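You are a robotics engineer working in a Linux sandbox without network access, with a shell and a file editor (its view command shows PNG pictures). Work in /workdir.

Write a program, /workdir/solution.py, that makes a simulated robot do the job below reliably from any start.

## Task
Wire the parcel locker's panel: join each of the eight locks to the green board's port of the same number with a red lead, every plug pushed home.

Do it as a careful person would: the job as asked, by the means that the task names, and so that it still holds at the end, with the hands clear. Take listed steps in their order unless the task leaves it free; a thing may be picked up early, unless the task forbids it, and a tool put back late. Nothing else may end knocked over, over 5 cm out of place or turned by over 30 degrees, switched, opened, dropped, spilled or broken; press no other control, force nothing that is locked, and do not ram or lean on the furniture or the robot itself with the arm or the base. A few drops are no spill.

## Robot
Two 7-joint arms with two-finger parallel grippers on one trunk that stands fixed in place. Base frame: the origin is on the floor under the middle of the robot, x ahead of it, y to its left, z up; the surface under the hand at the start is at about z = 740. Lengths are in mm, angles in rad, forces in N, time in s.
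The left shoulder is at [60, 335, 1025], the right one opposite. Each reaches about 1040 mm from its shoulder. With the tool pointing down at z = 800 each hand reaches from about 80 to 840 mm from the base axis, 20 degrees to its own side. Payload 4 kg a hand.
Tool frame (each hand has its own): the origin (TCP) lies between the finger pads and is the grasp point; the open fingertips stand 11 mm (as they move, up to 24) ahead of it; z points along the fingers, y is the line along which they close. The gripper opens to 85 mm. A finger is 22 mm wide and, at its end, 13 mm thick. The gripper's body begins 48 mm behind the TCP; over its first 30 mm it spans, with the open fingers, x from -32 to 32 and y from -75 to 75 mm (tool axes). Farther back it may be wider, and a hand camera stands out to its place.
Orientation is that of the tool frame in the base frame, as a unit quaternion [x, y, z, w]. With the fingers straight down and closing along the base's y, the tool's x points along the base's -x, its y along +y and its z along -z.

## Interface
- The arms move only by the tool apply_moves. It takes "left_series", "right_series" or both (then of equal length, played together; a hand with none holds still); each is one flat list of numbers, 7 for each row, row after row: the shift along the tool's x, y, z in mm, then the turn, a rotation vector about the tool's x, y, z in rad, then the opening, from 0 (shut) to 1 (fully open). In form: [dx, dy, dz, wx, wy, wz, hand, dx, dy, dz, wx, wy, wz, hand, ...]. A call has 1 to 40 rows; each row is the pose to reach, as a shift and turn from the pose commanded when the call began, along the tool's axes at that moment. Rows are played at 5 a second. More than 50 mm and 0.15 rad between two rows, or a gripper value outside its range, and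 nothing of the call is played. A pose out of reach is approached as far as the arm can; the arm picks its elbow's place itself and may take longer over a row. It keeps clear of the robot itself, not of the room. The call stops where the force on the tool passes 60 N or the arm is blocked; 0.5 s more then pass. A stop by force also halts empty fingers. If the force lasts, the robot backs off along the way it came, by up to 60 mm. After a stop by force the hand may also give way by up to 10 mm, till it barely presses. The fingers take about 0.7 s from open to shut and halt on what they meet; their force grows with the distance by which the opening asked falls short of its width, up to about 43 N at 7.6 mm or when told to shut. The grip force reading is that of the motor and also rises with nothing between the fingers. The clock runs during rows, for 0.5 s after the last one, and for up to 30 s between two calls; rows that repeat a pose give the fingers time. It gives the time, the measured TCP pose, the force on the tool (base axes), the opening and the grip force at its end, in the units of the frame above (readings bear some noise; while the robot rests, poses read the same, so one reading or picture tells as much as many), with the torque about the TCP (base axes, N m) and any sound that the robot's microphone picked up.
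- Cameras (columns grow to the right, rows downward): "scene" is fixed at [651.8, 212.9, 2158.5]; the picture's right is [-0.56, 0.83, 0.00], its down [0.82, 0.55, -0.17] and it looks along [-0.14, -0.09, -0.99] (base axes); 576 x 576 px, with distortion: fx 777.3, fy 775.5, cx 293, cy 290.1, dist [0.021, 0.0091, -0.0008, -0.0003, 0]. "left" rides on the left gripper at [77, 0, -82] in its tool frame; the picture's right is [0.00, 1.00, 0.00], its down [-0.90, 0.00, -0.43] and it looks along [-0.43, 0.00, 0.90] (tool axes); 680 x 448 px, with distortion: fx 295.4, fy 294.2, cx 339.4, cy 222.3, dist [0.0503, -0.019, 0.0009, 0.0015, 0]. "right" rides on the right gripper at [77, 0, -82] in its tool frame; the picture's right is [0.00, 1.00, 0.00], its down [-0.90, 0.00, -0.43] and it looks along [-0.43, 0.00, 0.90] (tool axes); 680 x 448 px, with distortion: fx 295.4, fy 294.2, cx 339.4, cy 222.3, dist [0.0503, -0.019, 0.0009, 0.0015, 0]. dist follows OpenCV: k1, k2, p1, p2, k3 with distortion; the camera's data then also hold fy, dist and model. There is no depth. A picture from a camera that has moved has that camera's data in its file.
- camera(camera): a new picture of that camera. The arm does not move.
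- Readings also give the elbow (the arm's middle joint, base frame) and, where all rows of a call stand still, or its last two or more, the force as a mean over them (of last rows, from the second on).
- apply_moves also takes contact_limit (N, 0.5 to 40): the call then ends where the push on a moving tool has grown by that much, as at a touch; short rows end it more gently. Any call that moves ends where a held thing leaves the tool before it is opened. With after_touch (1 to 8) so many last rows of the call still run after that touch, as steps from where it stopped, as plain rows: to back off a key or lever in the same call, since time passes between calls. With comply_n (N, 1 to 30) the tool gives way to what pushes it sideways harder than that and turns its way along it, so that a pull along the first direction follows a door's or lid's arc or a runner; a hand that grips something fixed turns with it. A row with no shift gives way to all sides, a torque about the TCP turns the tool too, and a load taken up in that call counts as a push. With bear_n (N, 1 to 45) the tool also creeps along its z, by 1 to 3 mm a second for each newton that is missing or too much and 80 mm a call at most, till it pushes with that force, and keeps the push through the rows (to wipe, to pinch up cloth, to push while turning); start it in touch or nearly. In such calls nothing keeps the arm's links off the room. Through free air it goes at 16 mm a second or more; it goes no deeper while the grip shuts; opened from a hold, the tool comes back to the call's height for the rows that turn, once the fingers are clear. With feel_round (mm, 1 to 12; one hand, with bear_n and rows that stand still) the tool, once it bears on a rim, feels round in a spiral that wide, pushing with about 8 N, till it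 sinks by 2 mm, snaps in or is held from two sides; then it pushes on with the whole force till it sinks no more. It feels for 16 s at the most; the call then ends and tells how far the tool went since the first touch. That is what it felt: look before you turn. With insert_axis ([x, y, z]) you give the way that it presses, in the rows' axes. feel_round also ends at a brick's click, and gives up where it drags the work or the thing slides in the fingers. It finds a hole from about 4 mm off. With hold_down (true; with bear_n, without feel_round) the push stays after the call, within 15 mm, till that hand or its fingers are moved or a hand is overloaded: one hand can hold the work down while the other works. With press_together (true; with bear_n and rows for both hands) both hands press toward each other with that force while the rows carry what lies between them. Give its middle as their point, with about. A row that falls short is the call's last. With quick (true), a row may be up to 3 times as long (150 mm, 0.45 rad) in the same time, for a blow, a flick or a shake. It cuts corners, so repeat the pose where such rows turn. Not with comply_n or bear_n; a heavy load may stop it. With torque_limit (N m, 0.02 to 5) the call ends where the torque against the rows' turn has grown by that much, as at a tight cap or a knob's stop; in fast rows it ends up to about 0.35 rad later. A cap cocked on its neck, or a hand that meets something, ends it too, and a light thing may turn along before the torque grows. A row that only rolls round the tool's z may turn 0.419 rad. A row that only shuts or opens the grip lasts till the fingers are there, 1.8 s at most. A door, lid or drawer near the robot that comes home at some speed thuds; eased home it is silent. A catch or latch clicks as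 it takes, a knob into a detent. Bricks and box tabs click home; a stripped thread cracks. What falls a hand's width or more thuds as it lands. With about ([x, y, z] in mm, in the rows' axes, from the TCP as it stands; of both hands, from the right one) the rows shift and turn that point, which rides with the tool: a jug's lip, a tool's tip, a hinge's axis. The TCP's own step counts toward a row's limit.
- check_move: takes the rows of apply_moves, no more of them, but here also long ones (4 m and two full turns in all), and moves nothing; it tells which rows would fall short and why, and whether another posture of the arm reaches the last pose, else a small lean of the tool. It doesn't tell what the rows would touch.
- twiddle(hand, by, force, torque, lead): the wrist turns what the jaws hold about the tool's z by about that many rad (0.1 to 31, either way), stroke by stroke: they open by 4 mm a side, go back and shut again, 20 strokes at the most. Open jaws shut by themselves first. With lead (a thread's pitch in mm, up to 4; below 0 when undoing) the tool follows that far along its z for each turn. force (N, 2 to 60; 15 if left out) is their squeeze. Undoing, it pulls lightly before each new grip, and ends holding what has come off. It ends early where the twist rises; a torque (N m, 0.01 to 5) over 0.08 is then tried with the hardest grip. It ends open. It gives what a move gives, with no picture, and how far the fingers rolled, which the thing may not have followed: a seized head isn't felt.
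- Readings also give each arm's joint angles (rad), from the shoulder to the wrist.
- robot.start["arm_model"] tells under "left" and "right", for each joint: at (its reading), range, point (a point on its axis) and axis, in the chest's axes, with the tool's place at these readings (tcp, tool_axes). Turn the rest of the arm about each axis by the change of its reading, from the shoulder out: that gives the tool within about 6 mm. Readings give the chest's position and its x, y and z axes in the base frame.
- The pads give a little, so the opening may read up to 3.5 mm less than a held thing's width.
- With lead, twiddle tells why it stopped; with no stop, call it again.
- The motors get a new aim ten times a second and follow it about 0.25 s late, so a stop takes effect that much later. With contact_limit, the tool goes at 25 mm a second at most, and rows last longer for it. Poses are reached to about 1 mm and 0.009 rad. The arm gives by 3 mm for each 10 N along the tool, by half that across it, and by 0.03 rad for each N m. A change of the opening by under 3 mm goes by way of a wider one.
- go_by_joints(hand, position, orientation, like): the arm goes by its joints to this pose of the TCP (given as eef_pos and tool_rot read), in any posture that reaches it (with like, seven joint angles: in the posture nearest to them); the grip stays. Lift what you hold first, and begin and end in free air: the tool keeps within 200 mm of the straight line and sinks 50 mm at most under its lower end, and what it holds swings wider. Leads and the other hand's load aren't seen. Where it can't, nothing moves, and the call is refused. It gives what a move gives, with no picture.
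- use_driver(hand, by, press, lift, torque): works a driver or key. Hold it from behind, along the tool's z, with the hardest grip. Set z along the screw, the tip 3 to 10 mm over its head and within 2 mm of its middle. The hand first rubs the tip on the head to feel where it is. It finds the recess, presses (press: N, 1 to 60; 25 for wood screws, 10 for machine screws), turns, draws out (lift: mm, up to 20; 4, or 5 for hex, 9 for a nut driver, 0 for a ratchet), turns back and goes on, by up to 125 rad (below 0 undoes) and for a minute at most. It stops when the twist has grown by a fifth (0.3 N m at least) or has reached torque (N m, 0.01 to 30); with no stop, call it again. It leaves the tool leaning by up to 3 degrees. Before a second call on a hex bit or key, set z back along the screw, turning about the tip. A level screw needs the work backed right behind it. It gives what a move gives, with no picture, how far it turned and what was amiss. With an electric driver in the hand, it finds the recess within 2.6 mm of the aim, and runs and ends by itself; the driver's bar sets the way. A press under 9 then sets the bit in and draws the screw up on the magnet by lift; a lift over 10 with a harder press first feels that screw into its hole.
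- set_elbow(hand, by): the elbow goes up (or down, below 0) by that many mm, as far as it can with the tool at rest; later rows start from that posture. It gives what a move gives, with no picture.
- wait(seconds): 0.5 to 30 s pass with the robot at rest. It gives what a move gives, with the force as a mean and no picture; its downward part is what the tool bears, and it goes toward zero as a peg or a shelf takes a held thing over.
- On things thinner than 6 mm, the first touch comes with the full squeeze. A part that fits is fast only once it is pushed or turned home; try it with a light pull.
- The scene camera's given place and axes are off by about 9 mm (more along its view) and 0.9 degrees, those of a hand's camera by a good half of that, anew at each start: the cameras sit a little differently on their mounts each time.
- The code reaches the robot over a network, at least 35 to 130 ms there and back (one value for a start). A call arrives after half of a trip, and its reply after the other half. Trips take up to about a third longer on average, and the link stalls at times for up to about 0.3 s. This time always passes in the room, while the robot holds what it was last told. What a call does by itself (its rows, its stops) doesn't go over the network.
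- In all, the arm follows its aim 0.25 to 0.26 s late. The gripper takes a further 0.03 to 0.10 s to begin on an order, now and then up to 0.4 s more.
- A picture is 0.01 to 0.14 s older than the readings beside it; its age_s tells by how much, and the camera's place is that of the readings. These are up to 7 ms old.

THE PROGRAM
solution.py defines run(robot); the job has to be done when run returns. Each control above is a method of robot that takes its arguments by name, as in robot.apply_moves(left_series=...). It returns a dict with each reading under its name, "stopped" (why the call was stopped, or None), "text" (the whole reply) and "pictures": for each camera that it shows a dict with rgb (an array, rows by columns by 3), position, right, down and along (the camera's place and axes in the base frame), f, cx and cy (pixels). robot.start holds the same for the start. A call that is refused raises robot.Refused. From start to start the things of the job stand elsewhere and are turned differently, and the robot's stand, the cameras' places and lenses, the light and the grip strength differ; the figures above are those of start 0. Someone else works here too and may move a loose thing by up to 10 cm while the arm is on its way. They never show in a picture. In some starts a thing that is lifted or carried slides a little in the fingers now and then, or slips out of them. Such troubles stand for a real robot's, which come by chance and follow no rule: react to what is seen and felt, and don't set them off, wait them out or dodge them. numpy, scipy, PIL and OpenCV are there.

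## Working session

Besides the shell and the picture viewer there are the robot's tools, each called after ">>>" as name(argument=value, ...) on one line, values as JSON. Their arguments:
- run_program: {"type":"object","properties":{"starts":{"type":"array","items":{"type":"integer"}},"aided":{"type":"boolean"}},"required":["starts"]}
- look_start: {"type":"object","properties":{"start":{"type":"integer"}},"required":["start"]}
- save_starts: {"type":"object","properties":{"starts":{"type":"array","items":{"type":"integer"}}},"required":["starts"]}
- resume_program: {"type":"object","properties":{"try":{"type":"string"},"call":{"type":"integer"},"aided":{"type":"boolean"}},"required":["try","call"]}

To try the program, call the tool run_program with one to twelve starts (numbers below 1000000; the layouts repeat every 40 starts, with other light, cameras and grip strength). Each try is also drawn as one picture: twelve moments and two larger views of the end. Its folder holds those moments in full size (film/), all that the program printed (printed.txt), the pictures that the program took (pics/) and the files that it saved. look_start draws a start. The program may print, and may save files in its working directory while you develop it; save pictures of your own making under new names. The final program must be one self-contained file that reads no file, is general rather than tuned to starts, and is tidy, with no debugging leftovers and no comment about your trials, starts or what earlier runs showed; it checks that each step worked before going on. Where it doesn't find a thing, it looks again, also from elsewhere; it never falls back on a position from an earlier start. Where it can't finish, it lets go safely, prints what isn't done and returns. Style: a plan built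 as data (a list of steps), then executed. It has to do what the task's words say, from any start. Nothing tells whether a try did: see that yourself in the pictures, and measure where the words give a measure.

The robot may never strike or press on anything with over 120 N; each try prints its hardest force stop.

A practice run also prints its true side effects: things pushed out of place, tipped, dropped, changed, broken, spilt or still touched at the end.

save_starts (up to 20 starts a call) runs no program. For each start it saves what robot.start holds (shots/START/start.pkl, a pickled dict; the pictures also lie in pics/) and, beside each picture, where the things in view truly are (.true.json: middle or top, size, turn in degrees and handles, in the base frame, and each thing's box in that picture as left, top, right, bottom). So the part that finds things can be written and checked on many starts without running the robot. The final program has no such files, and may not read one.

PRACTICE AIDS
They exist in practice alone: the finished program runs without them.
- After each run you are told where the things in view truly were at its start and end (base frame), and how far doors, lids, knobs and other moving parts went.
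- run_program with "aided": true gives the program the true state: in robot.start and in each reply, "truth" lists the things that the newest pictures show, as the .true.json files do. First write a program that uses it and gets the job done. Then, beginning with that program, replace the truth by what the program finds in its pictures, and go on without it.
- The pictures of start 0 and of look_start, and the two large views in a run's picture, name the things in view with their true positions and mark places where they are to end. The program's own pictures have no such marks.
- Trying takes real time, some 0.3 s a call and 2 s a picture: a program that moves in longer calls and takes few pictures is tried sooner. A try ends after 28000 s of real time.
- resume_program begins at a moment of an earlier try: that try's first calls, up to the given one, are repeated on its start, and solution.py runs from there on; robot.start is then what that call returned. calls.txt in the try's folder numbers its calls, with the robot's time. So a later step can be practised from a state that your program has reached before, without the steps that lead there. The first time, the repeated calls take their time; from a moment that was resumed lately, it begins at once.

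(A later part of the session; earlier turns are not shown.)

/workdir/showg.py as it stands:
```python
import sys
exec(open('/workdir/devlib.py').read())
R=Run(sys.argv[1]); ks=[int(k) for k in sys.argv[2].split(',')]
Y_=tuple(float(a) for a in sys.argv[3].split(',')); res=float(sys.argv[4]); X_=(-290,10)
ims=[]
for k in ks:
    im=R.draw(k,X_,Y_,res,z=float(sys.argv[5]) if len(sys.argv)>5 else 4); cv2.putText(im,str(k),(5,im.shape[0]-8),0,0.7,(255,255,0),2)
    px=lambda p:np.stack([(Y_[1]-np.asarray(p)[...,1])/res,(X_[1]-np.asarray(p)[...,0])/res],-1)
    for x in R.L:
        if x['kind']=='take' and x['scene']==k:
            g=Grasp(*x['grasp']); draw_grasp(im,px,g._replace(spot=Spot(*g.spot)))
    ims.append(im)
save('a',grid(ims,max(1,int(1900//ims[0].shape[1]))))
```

View /workdir/v/a.png

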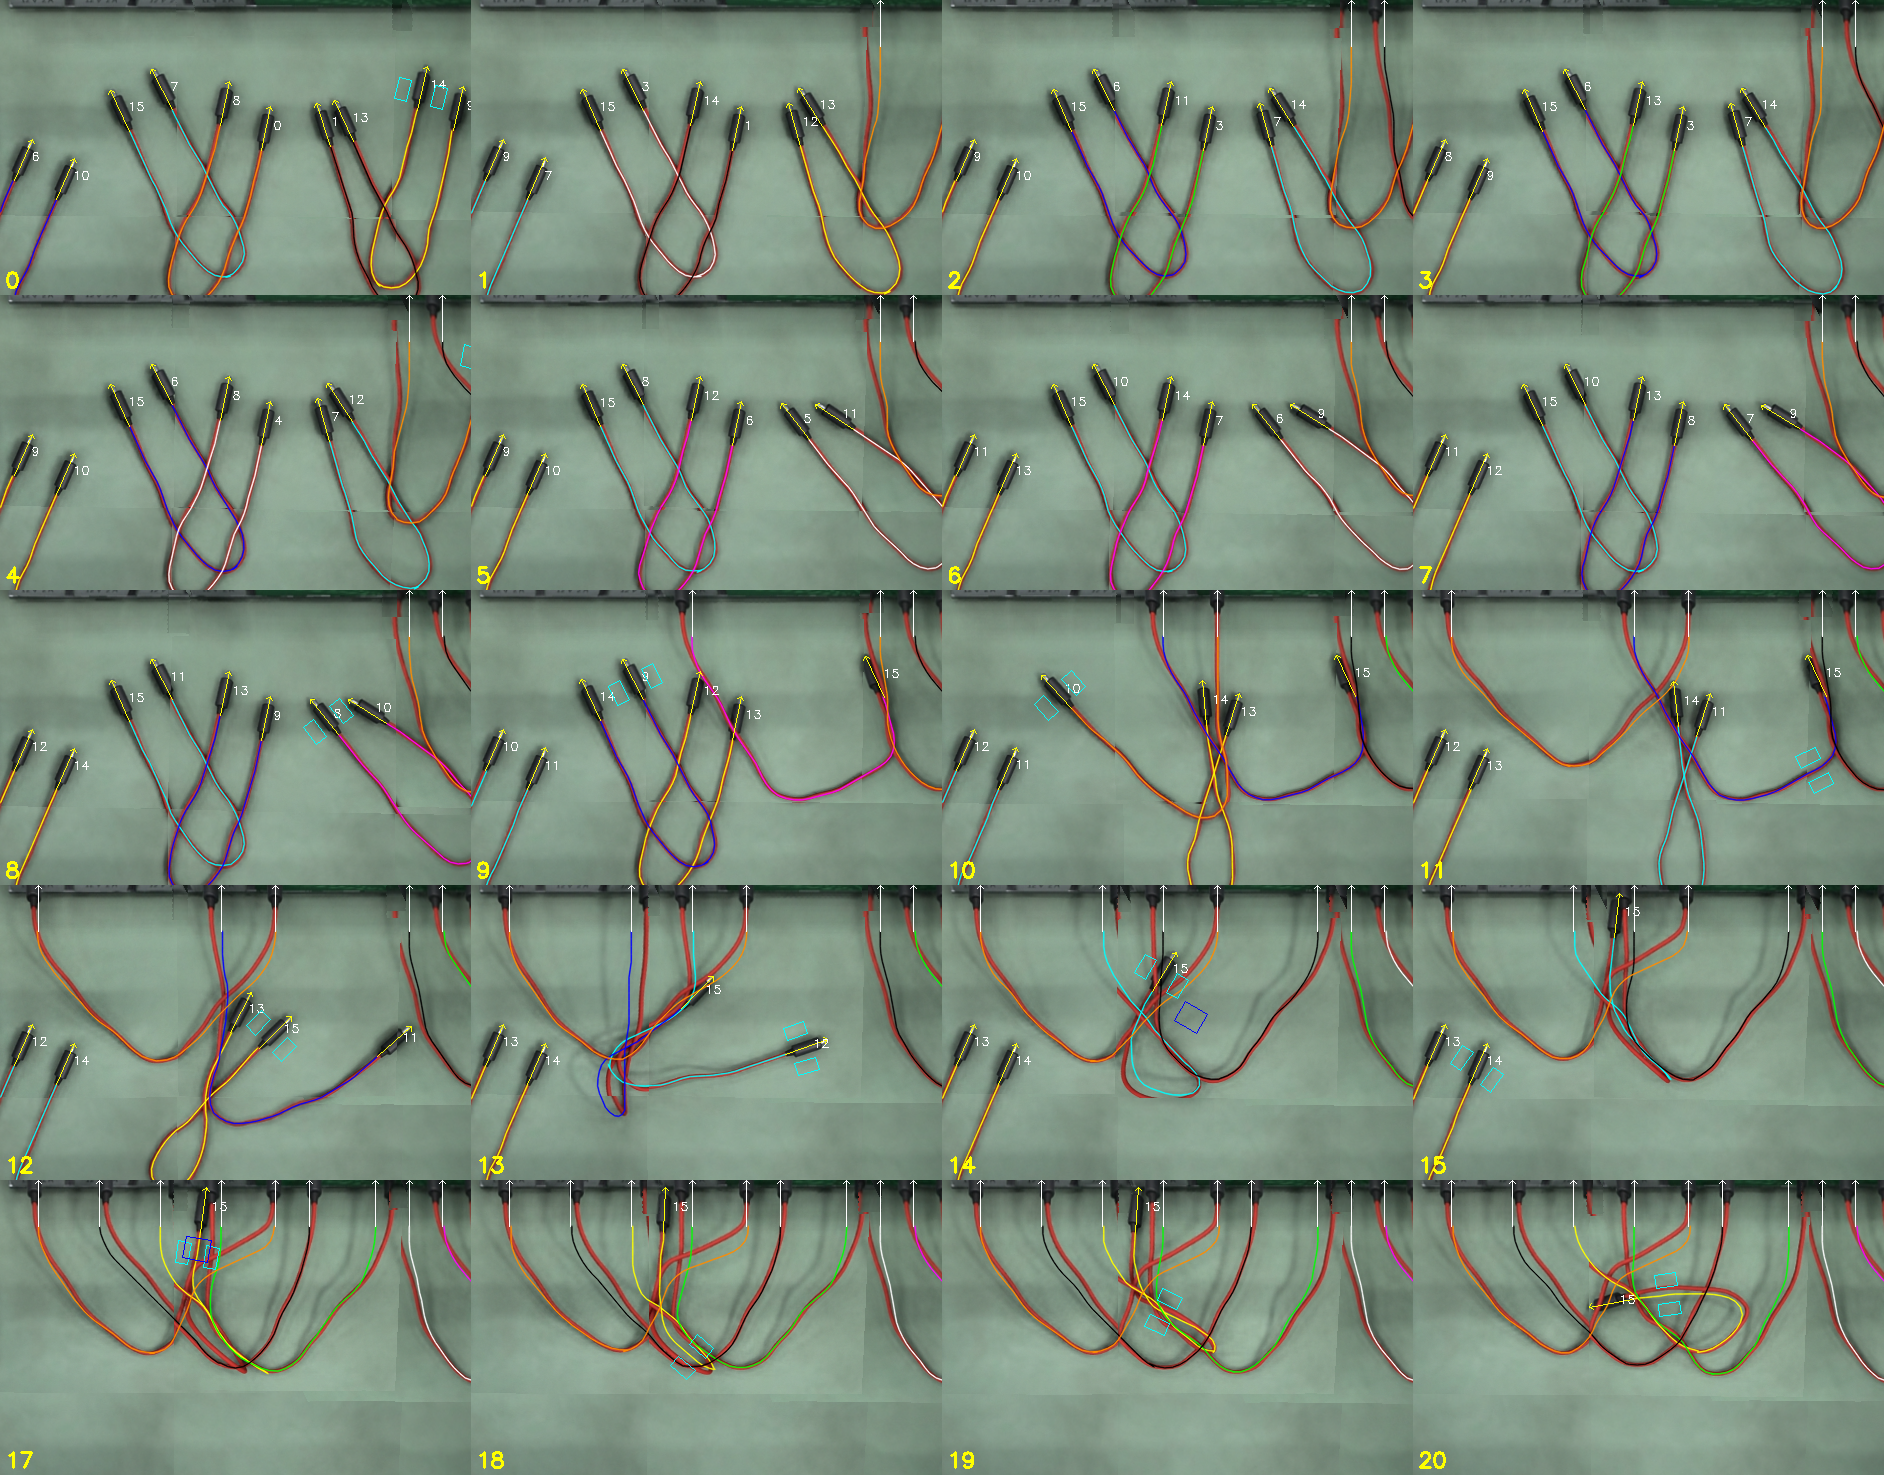

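```bash
cd /workdir && cat > seq.sh <<'E'
grep -E "^(TAKE|INSERT|DRAW|SCENE|TROUBLE|PRESS)" runs/$1/dev.txt | awk '/^SCENE/{printf "; S%s ",$2} /^TAKE/{printf "%s ",$3; for(i=1;i<NF;i++) if($i=="risk") printf "r%s ",$(i+1)} /^INSERT/{printf "%s%s",toupper(substr($2,3,1)),substr($3,1,1)} /^DRAW/{printf "draw"} /^TROUBLE/{printf "!"} /^PRESS/{printf "press"}'; echo
E
sh seq.sh 022_start141; sh seq.sh 022_start127; python3 showg.py 022_start141 0,2,4,5,6,7,8,9,10,11,12,15,16,17,18,19,21,24,26,27 -60,420 1.02; cp v/a.png v/b.png; python3 showg.py 022_start127 0,2,4,5,6,7,8,9,10,11,12,13,14,15,17,20,22,23,24,25 -60,420 1.02
```

```text
; S0 4 r0.0 P6; S1 10 r0.0 L1; S2 12 r0.0 L2; S3 15 r0.0 L3; S4 8 r0.0 P2; S5 13 r0.0 P3; S6 7 r0.0 P7; S7 9 r0.0 L7; S8 9 r0.0 L5; S9 9 r0.0 P5; S10 12 r0.0 P8; S11 11 r0.0 L8; S12 12 r2.7 draw; S13 13 r1.8 draw; S14 12 r0.0 L6; S15 15 r4.4 P4; S16 14 r0.9 L4; S17 15 r14.0 !; S18 15 r7.8 !; S19 15 r1.0 draw; S20 15 r16.3 !; S21 15 r0.0 draw; S22 15 r12.0 !; S23 15 r12.0 draw; S24 15 r22.2 !; S25 15 r12.4 draw; S26 15 r0.5 draw; S27 15 r20.8 !; S28 15 r1.7 !; S29 15 r12.5 draw; S30 15 r12.0 draw; S31 15 r20.4 P1; S32 9 r0.0 press; S33 
; S0 12 r0.0 P6; S1 14 r0.0 P4; S2 7 r0.0 P2; S3 4 r0.0 L3; S4 9 r0.0 P7; S5 10 r0.0 L6; S6 9 r0.0 L7; S7 8 r0.0 P8; S8 14 r0.0 L8; S9 15 r4.1 L5; S10 15 r0.2 draw; S11 14 r2.1 P3; S12 13 r0.0 P1; S13 14 r0.0 L1; S14 14 r2.0 L2; S15 15 r10.0 !; S16 15 r6.9 !; S17 15 r6.0 draw; S18 15 r10.6 !; S19 15 r19.4 !; S20 15 r0.8 draw; S21 15 r4.3 !; S22 15 r0.4 draw; S23 15 r14.3 draw; S24 15 r2.9 L4; S25 15 r0.0 P5; S26 0 r0.0 press; S27 2 r0.0 press; S28 3 r0.0 press; S29 
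```

View /workdir/v/b.png

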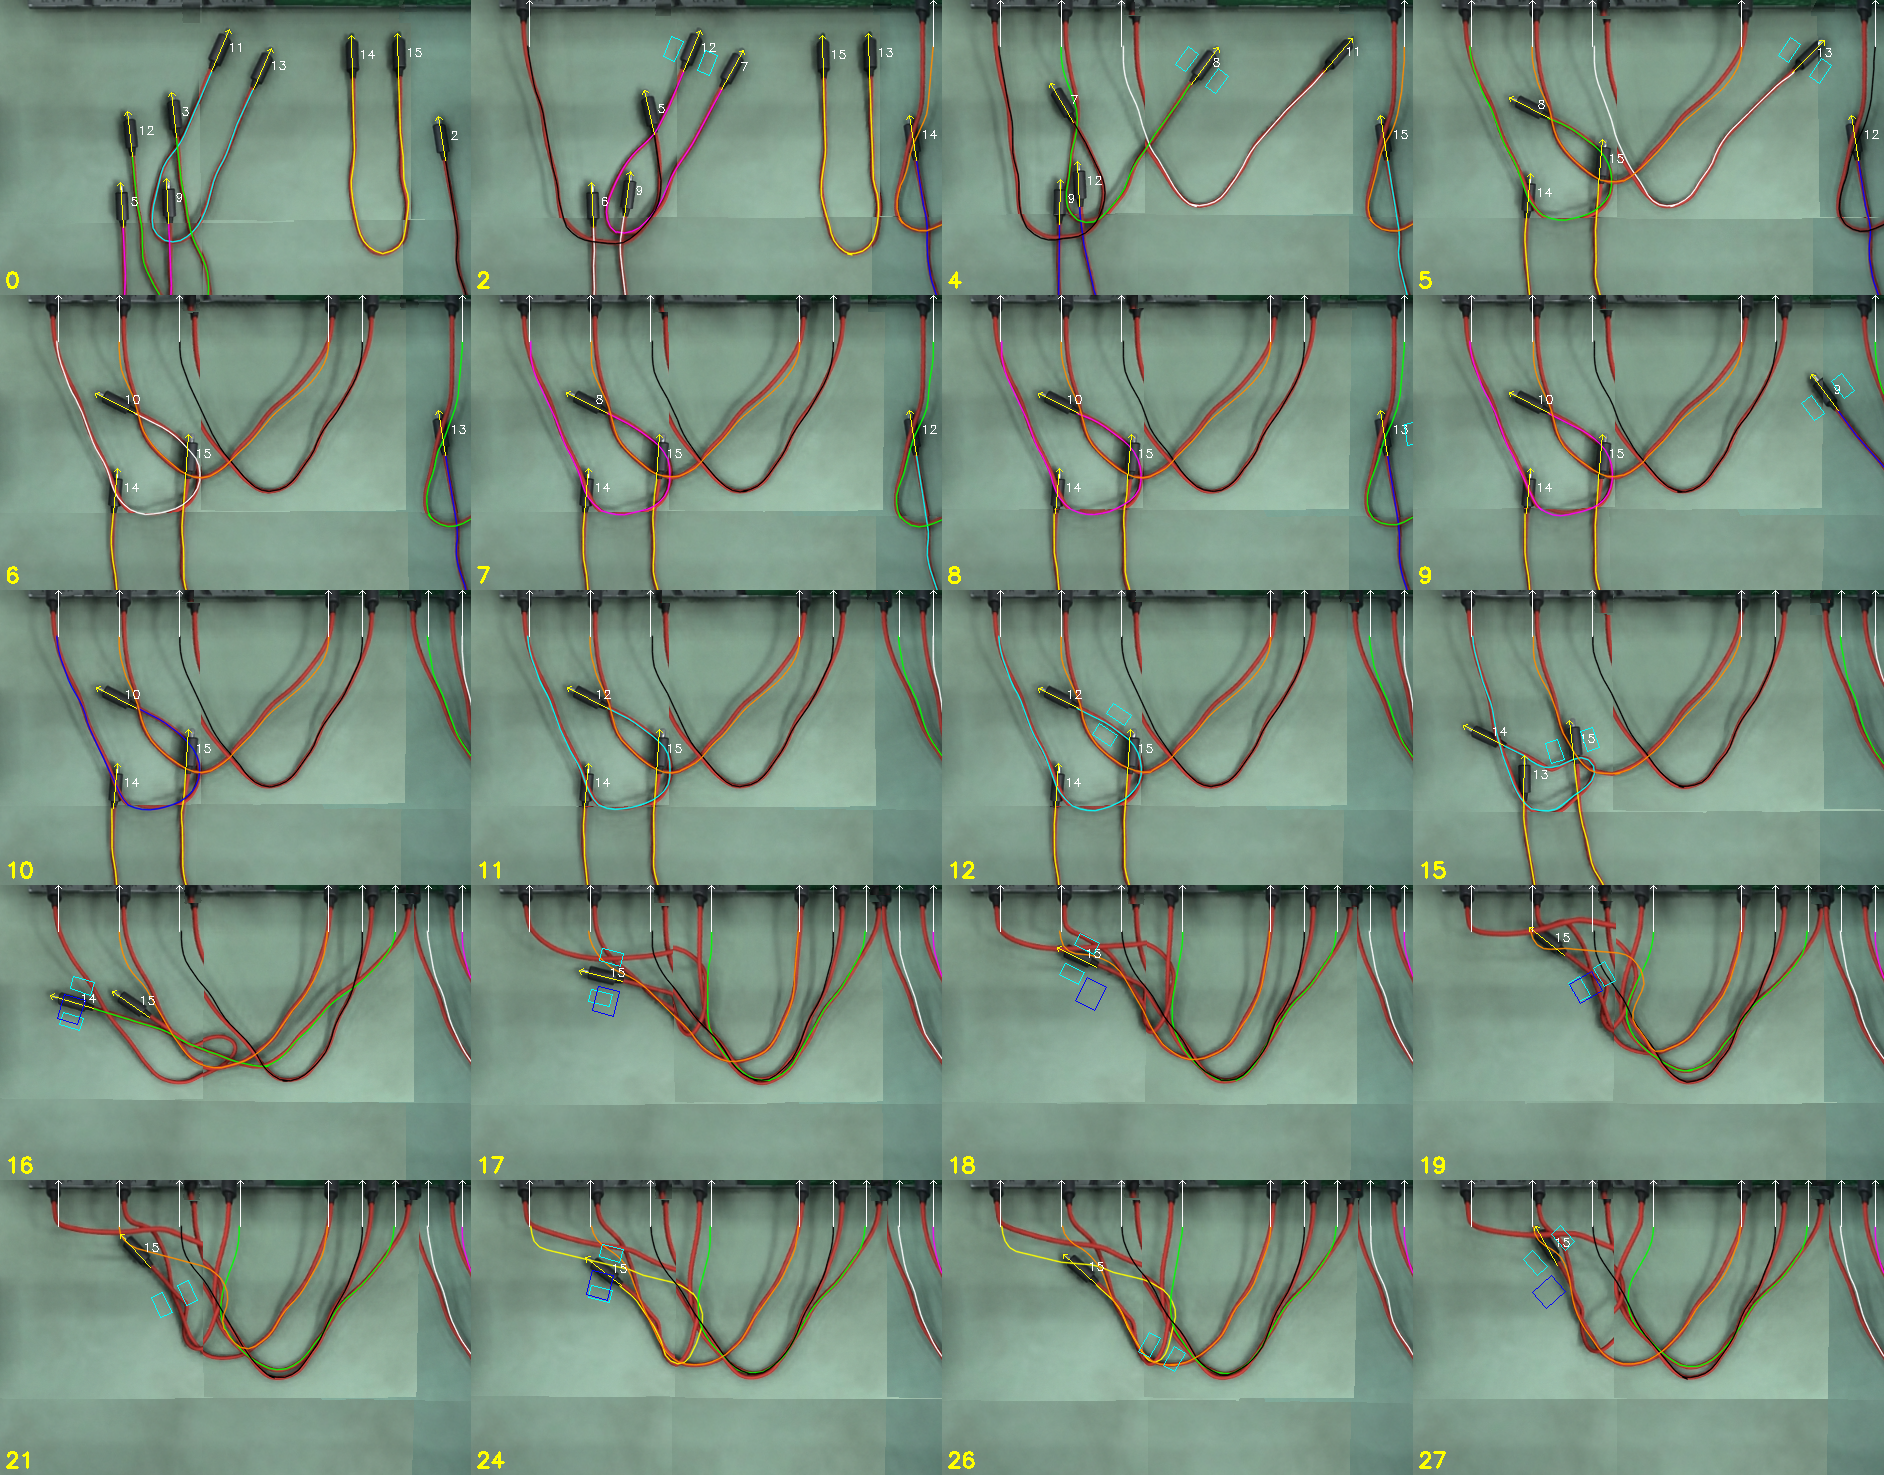

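View /workdir/v/a.png

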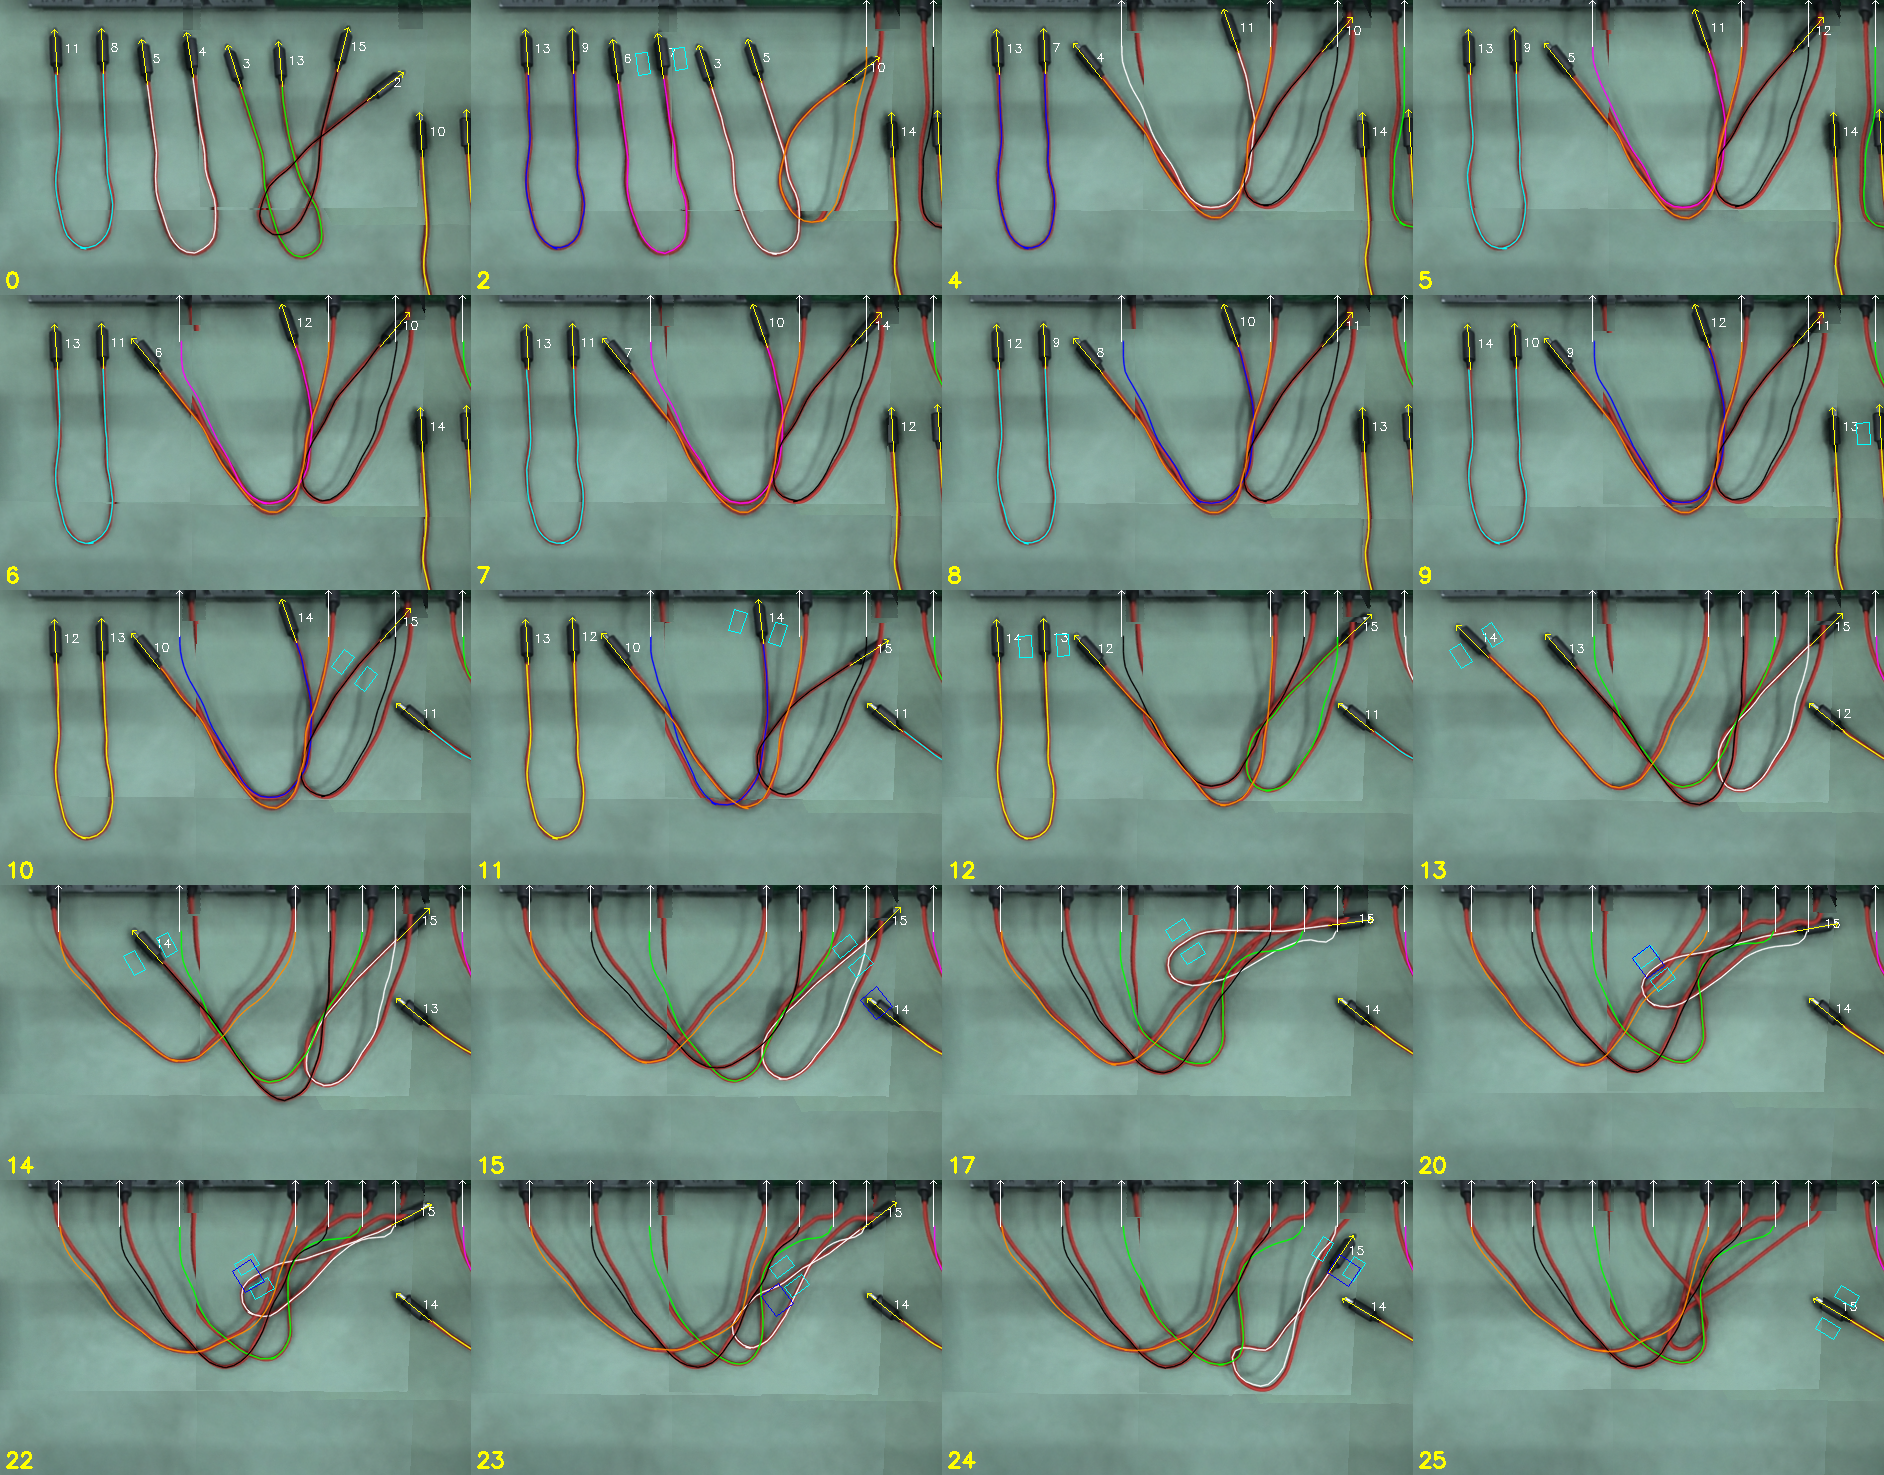

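```bash
cd /workdir; ls; wc -l src/*.py; diff -r src src_v6 && echo same; ls runs | tail -15; df -h . | tail -1
```

```text
__pycache__
a.py
brief.sh
build.sh
data2.pkl
data2.py
dev.py
devlib.py
draws.pkl
ed.py
exp.py
geo.py
limA.pkl
limB.pkl
mont.py
o0.txt
o1.txt
o2.txt
odd.py
p.py
p1.py
p2.py
pics
pix.pkl
runs
seat.pkl
seatA.pkl
seatB.pkl
seq.sh
shots
show.py
showg.py
solution.py
src
src_old
src_v1
src_v2
src_v3
src_v4
src_v5
src_v6
start0
t1.py
t10.py
t11.py
t12.py
t13.py
t14.py
t15.py
t16.py
t17.py
t18.py
t19.py
t2.py
t20.py
t21.py
t22.py
t23.py
t24.py
t25.py
t26.py
t27.py
t28.py
t29.py
t3.py
t30.py
t31.py
t32.py
t33.py
t34.py
t35.py
t36.py
t37.py
t38.py
t39.py
t4.py
t40.py
t41.py
t42.py
t43.py
t44.py
t45.py
t46.py
t47.py
t48.py
t49.py
t5.py
t6.py
t7.py
t8.py
t9.py
v
x_latch.py
x_off.py
x_resume.py
x_settle.py
x_yaw.py
  137 src/a_geom.py
  144 src/b_panel.py
  127 src/c_arms.py
  185 src/d_plugs.py
  124 src/e_cables.py
  160 src/f_scene.py
  225 src/g_grasp.py
  234 src/h_plan.py
  277 src/i_job.py
 1613 total
same
019_start94
020_start86
021_start86
022_start120
022_start126
022_start127
022_start134
022_start136
022_start138
022_start139
022_start140
022_start141
022_start142
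022_start144
022_start148
/dev/vda        252G  4.0G   78G   5% /
```

```bash
cd /workdir; cat src/h_plan.py
```

```text
# ---------------------------------------------------------------- choosing the next steps

# A lead goes through shapes: as it lies, with one plug in, with both. A move puts in a plug and leads from one to the next.
Move = namedtuple("Move", "before after index plug socket cost")
Task = namedtuple("Task", "lead shapes moves")
# The spots of failed grasps and of pinches, where plugs lay when they were drawn, and the sockets whose plugs were pressed.
History = namedtuple("History", "spent drawn pressed")
RISKY = 8.0


def counterpart(socket):
    return ("port" if socket[0] == "lock" else "lock"), socket[1]


def loop_of(number):
    """The likely shape of a wired lead."""
    plugs = seated(("lock", number)), seated(("port", number))
    first, second = (plug.middle + TAIL * X for plug in plugs)
    share = np.linspace(0, 1, 50)[:, None]
    sweep = 0.46 * np.sqrt(CABLE_LENGTH ** 2 - np.sum((second - first) ** 2)) * np.sin(np.pi * share) ** 0.8
    return shape_of(first + share * (second - first) - sweep * X - 32 * (1 - abs(2 * share - 1)) * Z, *plugs)


def half_loop(socket, plug):
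    """The likely course of a lead with one end in the socket, and the pose that its other plug then takes.

    The cable keeps the kink at its middle and forms a V; the plug swings round, and is pushed or drawn a little.
    """
    tail = seated(socket).middle + TAIL * X
    start, arms = (tail - 44 * X) * [1, 1, 0], np.array([174.0, 208.0])
    way = unit(plug.middle * [1, 1, 0] - start)
    middle = start + way * min(np.linalg.norm(plug.middle * [1, 1, 0] - start), 350)

    def kink():
        span = max(np.linalg.norm(middle - start), 40)
        along = (arms[0] ** 2 - arms[1] ** 2 + span ** 2) / (2 * span)
        return start + along * way + np.sqrt(max(arms[0] ** 2 - along ** 2, 0)) * np.cross(Z, way) * np.sign(way[1])

    axis = unit(middle - kink())
    end = middle + axis * max(0.0, 27 - 0.095 * np.linalg.norm((middle - tail)[:2]))
    corners = np.array([tail, start + 28 * Z, kink() + 2 * Z, end + TAIL * axis + 2 * Z])
    arcs = np.r_[0, np.cumsum(np.linalg.norm(np.diff(corners, axis=0), axis=1))]
    course = np.transpose([np.interp(np.linspace(0, arcs[-1], 50), arcs, column) for column in corners.T])
    return ndimage.gaussian_filter1d(course, 3, axis=0, mode="nearest"), Plug(end + PLUG_RADIUS * Z, axis)


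def shape_of(course, *plugs):
    """Points on a lead's cable and on the flanks of its plugs."""
    flanks = box_corners(np.arange(-14.0, 15, 7), [-5, 5], [0])
    return np.vstack([course] + [middle + flanks @ [axis, np.cross(Z, axis), Z] for middle, axis in plugs])


def hindrance(plug, shape):
    """Roughly the risk that a lead of this shape adds to taking the plug: most where it lies low or is stiffly held."""
    offsets, across = shape - plug.middle, np.cross(Z, plug.axis)
    gap = np.maximum(abs(offsets[:, :2] @ plug.axis[:2] - 2) - 18, abs(offsets @ across) - 20)
    weights = np.interp(shape[:, 2], [12, 22], [8.0, 3.5]) + np.interp(shape[:, 0], [-75, -40, -28], [0, 3, 18]) * (shape[:, 2] > 22)
    return float(np.max(weights * np.clip((10 - gap) / 24, 0, 1)))


def meets(first, second):
    return cKDTree(first[:, :2]).query(second[:, :2], distance_upper_bound=6.0)[0].min() < 6.0


def lies_on(first, second):
    distances, nearest = cKDTree(second[:, :2]).query(first[:, :2])
    return bool(np.any((distances < 4.5) & (first[:, 2] > second[nearest, 2] + 2.5)))


def snagging(move, shape, other, loose):
    """The cost of taking a loose lead from under another, and of carrying it over that one, which hooks the two."""
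    if loose:
        return 2.0 * lies_on(other, shape)
    way = np.linspace(move.plug.middle, seated(move.socket).middle + TAIL * X, 40)
    return meets(shape, other) * (0.4 + 1.6 * meets(way, other))


def first_moves(tasks, present_risk):
    """Yields (move, task, cost of the best order of all moves that begins with it).

    `present_risk` rates a move that can be made now; what the other leads' shapes do not explain of it stays with it.
    """
    sizes, priced = [len(task.shapes) for task in tasks], []
    for i, task in enumerate(tasks):
        for move in task.moves:
            risk = extra = np.zeros([1] * len(tasks))
            for j, other in enumerate(tasks):
                if j != i:
                    along = [-1 if axis == j else 1 for axis in range(len(tasks))]
                    risk = risk + np.reshape([hindrance(move.plug, shape) for shape in other.shapes], along)
                    if move.before == 0 and sizes[i] == 4:
                        extra = extra + np.reshape([snagging(move, task.shapes[0], shape, k == 0 and sizes[j] == 4)
                                                    for k, shape in enumerate(other.shapes)], along)
            if move.before == 0:
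                risk = risk + max(0.0, present_risk(move) - risk.flat[0])
            priced.append((i, move, np.take(move.cost + risk + 0.1 * risk ** 2 + extra, 0, i)))
    left = np.full(sizes, np.inf)
    left.flat[-1] = 0.0
    for _ in range(2 * len(tasks)):
        for i, move, cost in priced:
            stages = np.moveaxis(left, i, 0)
            stages[move.before] = np.minimum(stages[move.before], cost + stages[move.after])
    for i, move, cost in priced:
        if move.before == 0:
            yield move, tasks[i], cost.flat[0] + np.take(left, move.after, i).flat[0]


class Planner:
    """Turns a scene into the list of steps that comes next."""

    def __init__(self, arms, scene, history):
        self.arms, self.scene, self.history = arms, scene, history
        self.loose = {i: end.plug for i, end in enumerate(scene.ends) if end.socket is None}
        self.grips = {i: plug_grips(scene, i) for i in self.loose}
        self.hooks = {i: scene.hooks(i) for i in self.loose}
        self.grasps = {}

    def steps(self, further_looks):
        return self.wiring() or (further_looks and self.correcting(further_looks > 2)) or self.pressing()

    def penalty(self, spot):
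        """The cost of taking hold again where that was tried before."""
        gaps = [np.linalg.norm(spot.middle - spent.middle) for spent in self.history.spent if spent.radius == spot.radius]
        return np.interp(gaps, [9, 9 + 3.5 * spot.radius], [RISKY + 0.5, 0.0]).sum()

    def grasp(self, move):
        index, socket = move.index, move.socket
        if (index, socket) not in self.grasps:
            grasp = choose_grasp(self.arms, self.grips[index], socket)
            penalty = self.penalty(grasp.spot)
            self.grasps[index, socket] = grasp._replace(cost=grasp.cost + penalty, risk=grasp.risk + penalty)
        return self.grasps[index, socket]

    def shape(self, lead):
        return shape_of(np.vstack([self.scene.courses[i][:HALF_WAY + 1] for i in lead.ends]),
                        *(self.scene.ends[i].plug for i in lead.ends))

    def left_to_right(self, lead):
        """A loose lead's ends in the order in which they go into the panel without a twist in the cable."""
        first, second = (self.loose[i] for i in lead.ends)
        if lead.course is None:
            winding = np.cross(first.axis + second.axis, first.middle - second.middle)[2]
        else:
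            steps = np.vstack([-first.axis, np.diff(lead.course[::3], axis=0), second.axis])
            winding = wrap(np.diff(np.arctan2(steps[:, 1], steps[:, 0]))).sum() + heading_of(first) - heading_of(second)
        return lead.ends if winding > 0 else lead.ends[::-1]

    def begun_task(self, lead):
        """What is left to do for a lead with a plug in a socket."""
        for index in set(lead.ends) & set(self.loose):
            anchor = self.scene.anchor(index)
            if anchor and counterpart(anchor) not in self.scene.filled:
                move = Move(0, 1, index, self.loose[index], counterpart(anchor), 0.0)
                return Task(lead, [self.shape(lead), loop_of(anchor[1])], [move])
        return Task(lead, [self.shape(lead)], [])

    def loose_task(self, lead, number):
        """The two ways of wiring a lock with a loose lead."""
        ends = self.left_to_right(lead)
        sockets = sorted((("lock", number), ("port", number)), key=SOCKET_Y.get, reverse=True)
        shapes, moves = [self.shape(lead)], []
        for side in (1, -1):
            (first, second), (socket, other) = ends[::side], sockets[::side]
            course, swung = half_loop(socket, self.loose[second])
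            apart = side * (SOCKET_Y[socket] - self.loose[second].middle[1])
            cramped = np.array([(110 - apart) / 40, (swung.middle[0] + 50) / 18, (abs(swung.middle[1]) - 385) / 14])
            hauled = [np.linalg.norm(self.scene.courses[first][k] - seated(socket).middle) - k * STRIDE for k in self.hooks[first]]
            dragged = np.linalg.norm(swung.middle - self.loose[second].middle) / 30 + max([0.0] + hauled) / 20
            moves += [Move(0, len(shapes), first, self.loose[first], socket, np.sum(cramped.clip(0, 3.2) ** 2) + dragged),
                      Move(len(shapes), 3, second, swung, other, 0.0)]
            shapes.append(shape_of(course, seated(socket), swung))
        return Task(lead, shapes + [loop_of(number)], moves)

    def remoteness(self, lead, number):
        """The cost of taking a loose lead sideways to a lock; it is higher for a lead that is hooked round another."""
        way = (sum(self.loose[i].middle[1] for i in lead.ends) - LOCK_Y[number] - PORT_Y[number]) / 2
        return (way / (40 if self.hooks[lead.ends[0]] else 80)) ** 2

    def allotments(self):
        """Yields (cost, tasks) for the loose leads matched to the nearest free locks, and with any two neighbours swapped."""
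        leads = [lead for lead in self.scene.leads if set(lead.ends) <= set(self.loose)]
        numbers = [n for n in LOCK_Y if not {("lock", n), ("port", n)} & self.scene.filled]
        costs = np.reshape([[self.remoteness(lead, n) for lead in leads] for n in numbers], (len(numbers), len(leads)))
        rows, nearest = optimize.linear_sum_assignment(costs)
        for k in range(max(len(rows), 1)):
            columns = nearest.copy()
            if k:
                columns[[k - 1, k]] = nearest[[k, k - 1]]
            yield costs[rows, columns].sum(), [self.loose_task(leads[c], numbers[r]) for r, c in zip(rows, columns)]

    def wiring(self):
        """Puts in the plug that begins the best order of all that is left, or first draws it to a freer place."""
        begun = [self.begun_task(lead) for lead in self.scene.leads if not set(lead.ends) <= set(self.loose)]
        options = []
        for cost, tasks in self.allotments():
            for move, task, total in first_moves(begun + tasks, lambda move: min(self.grasp(move).cost, 14)):
                doubt = 3 * max(0.0, CERTAIN - task.lead.margin) - 0.3 if len(task.moves) == 1 else 0.0
                options.append((cost + total + doubt + 0.05 * min(self.grasp(move).cost, 14), move))
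        if not options:
            return []
        _, move = min(options, key=lambda option: option[0])
        grasp = self.grasp(move)
        if grasp.risk > RISKY:
            tried = sum(np.linalg.norm(move.plug.middle - place) < 40 for place in self.history.drawn)
            cost, pinch, way, plug = choose_pull(self.arms, self.scene, move.index, self.penalty, 35 + 30 * min(tried, 2))
            if cost + 2 * tried < grasp.risk + 2:
                return [("approach", move.index, pinch), ("grip",), ("slide_out",), ("draw", way, plug), ("let_go",)]
        return [("approach", move.index, grasp), ("take_aim",), ("grip",), ("slide_out",), ("lift",),
                ("insert", move.socket), ("let_go",)]

    def seated_grasp(self, socket):
        index = self.scene.at(socket)
        return index, choose_grasp(self.arms, plug_grips(self.scene, index)[:1])

    def correcting(self, last_resort):
        """Takes out a plug whose lead cannot join a lock to its own port."""
        scene = self.scene
        for socket in sorted(scene.filled, reverse=True):
            index = scene.at(socket)
            lead, anchor = scene.lead_of(index), scene.anchor(index)
            if (lead and (last_resort or lead.margin > CERTAIN and lead.cost < UNPAIRED) and not scene.wired(socket[1])
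                    and (anchor or counterpart(socket) in scene.filled)):
                return [("approach", *self.seated_grasp(socket)), ("grip",), ("unplug", socket), ("lay_down",)]
        return []

    def pressing(self):
        """Pushes home a plug that stands out of its socket."""
        for socket in sorted(self.scene.filled):
            presses = self.history.pressed.count(socket)
            if presses < 2 and self.scene.slipped(socket, 2.0 if presses else 0.0):
                return [("approach", *self.seated_grasp(socket)), ("grip",), ("press", socket), ("let_go",)]
        return []
```

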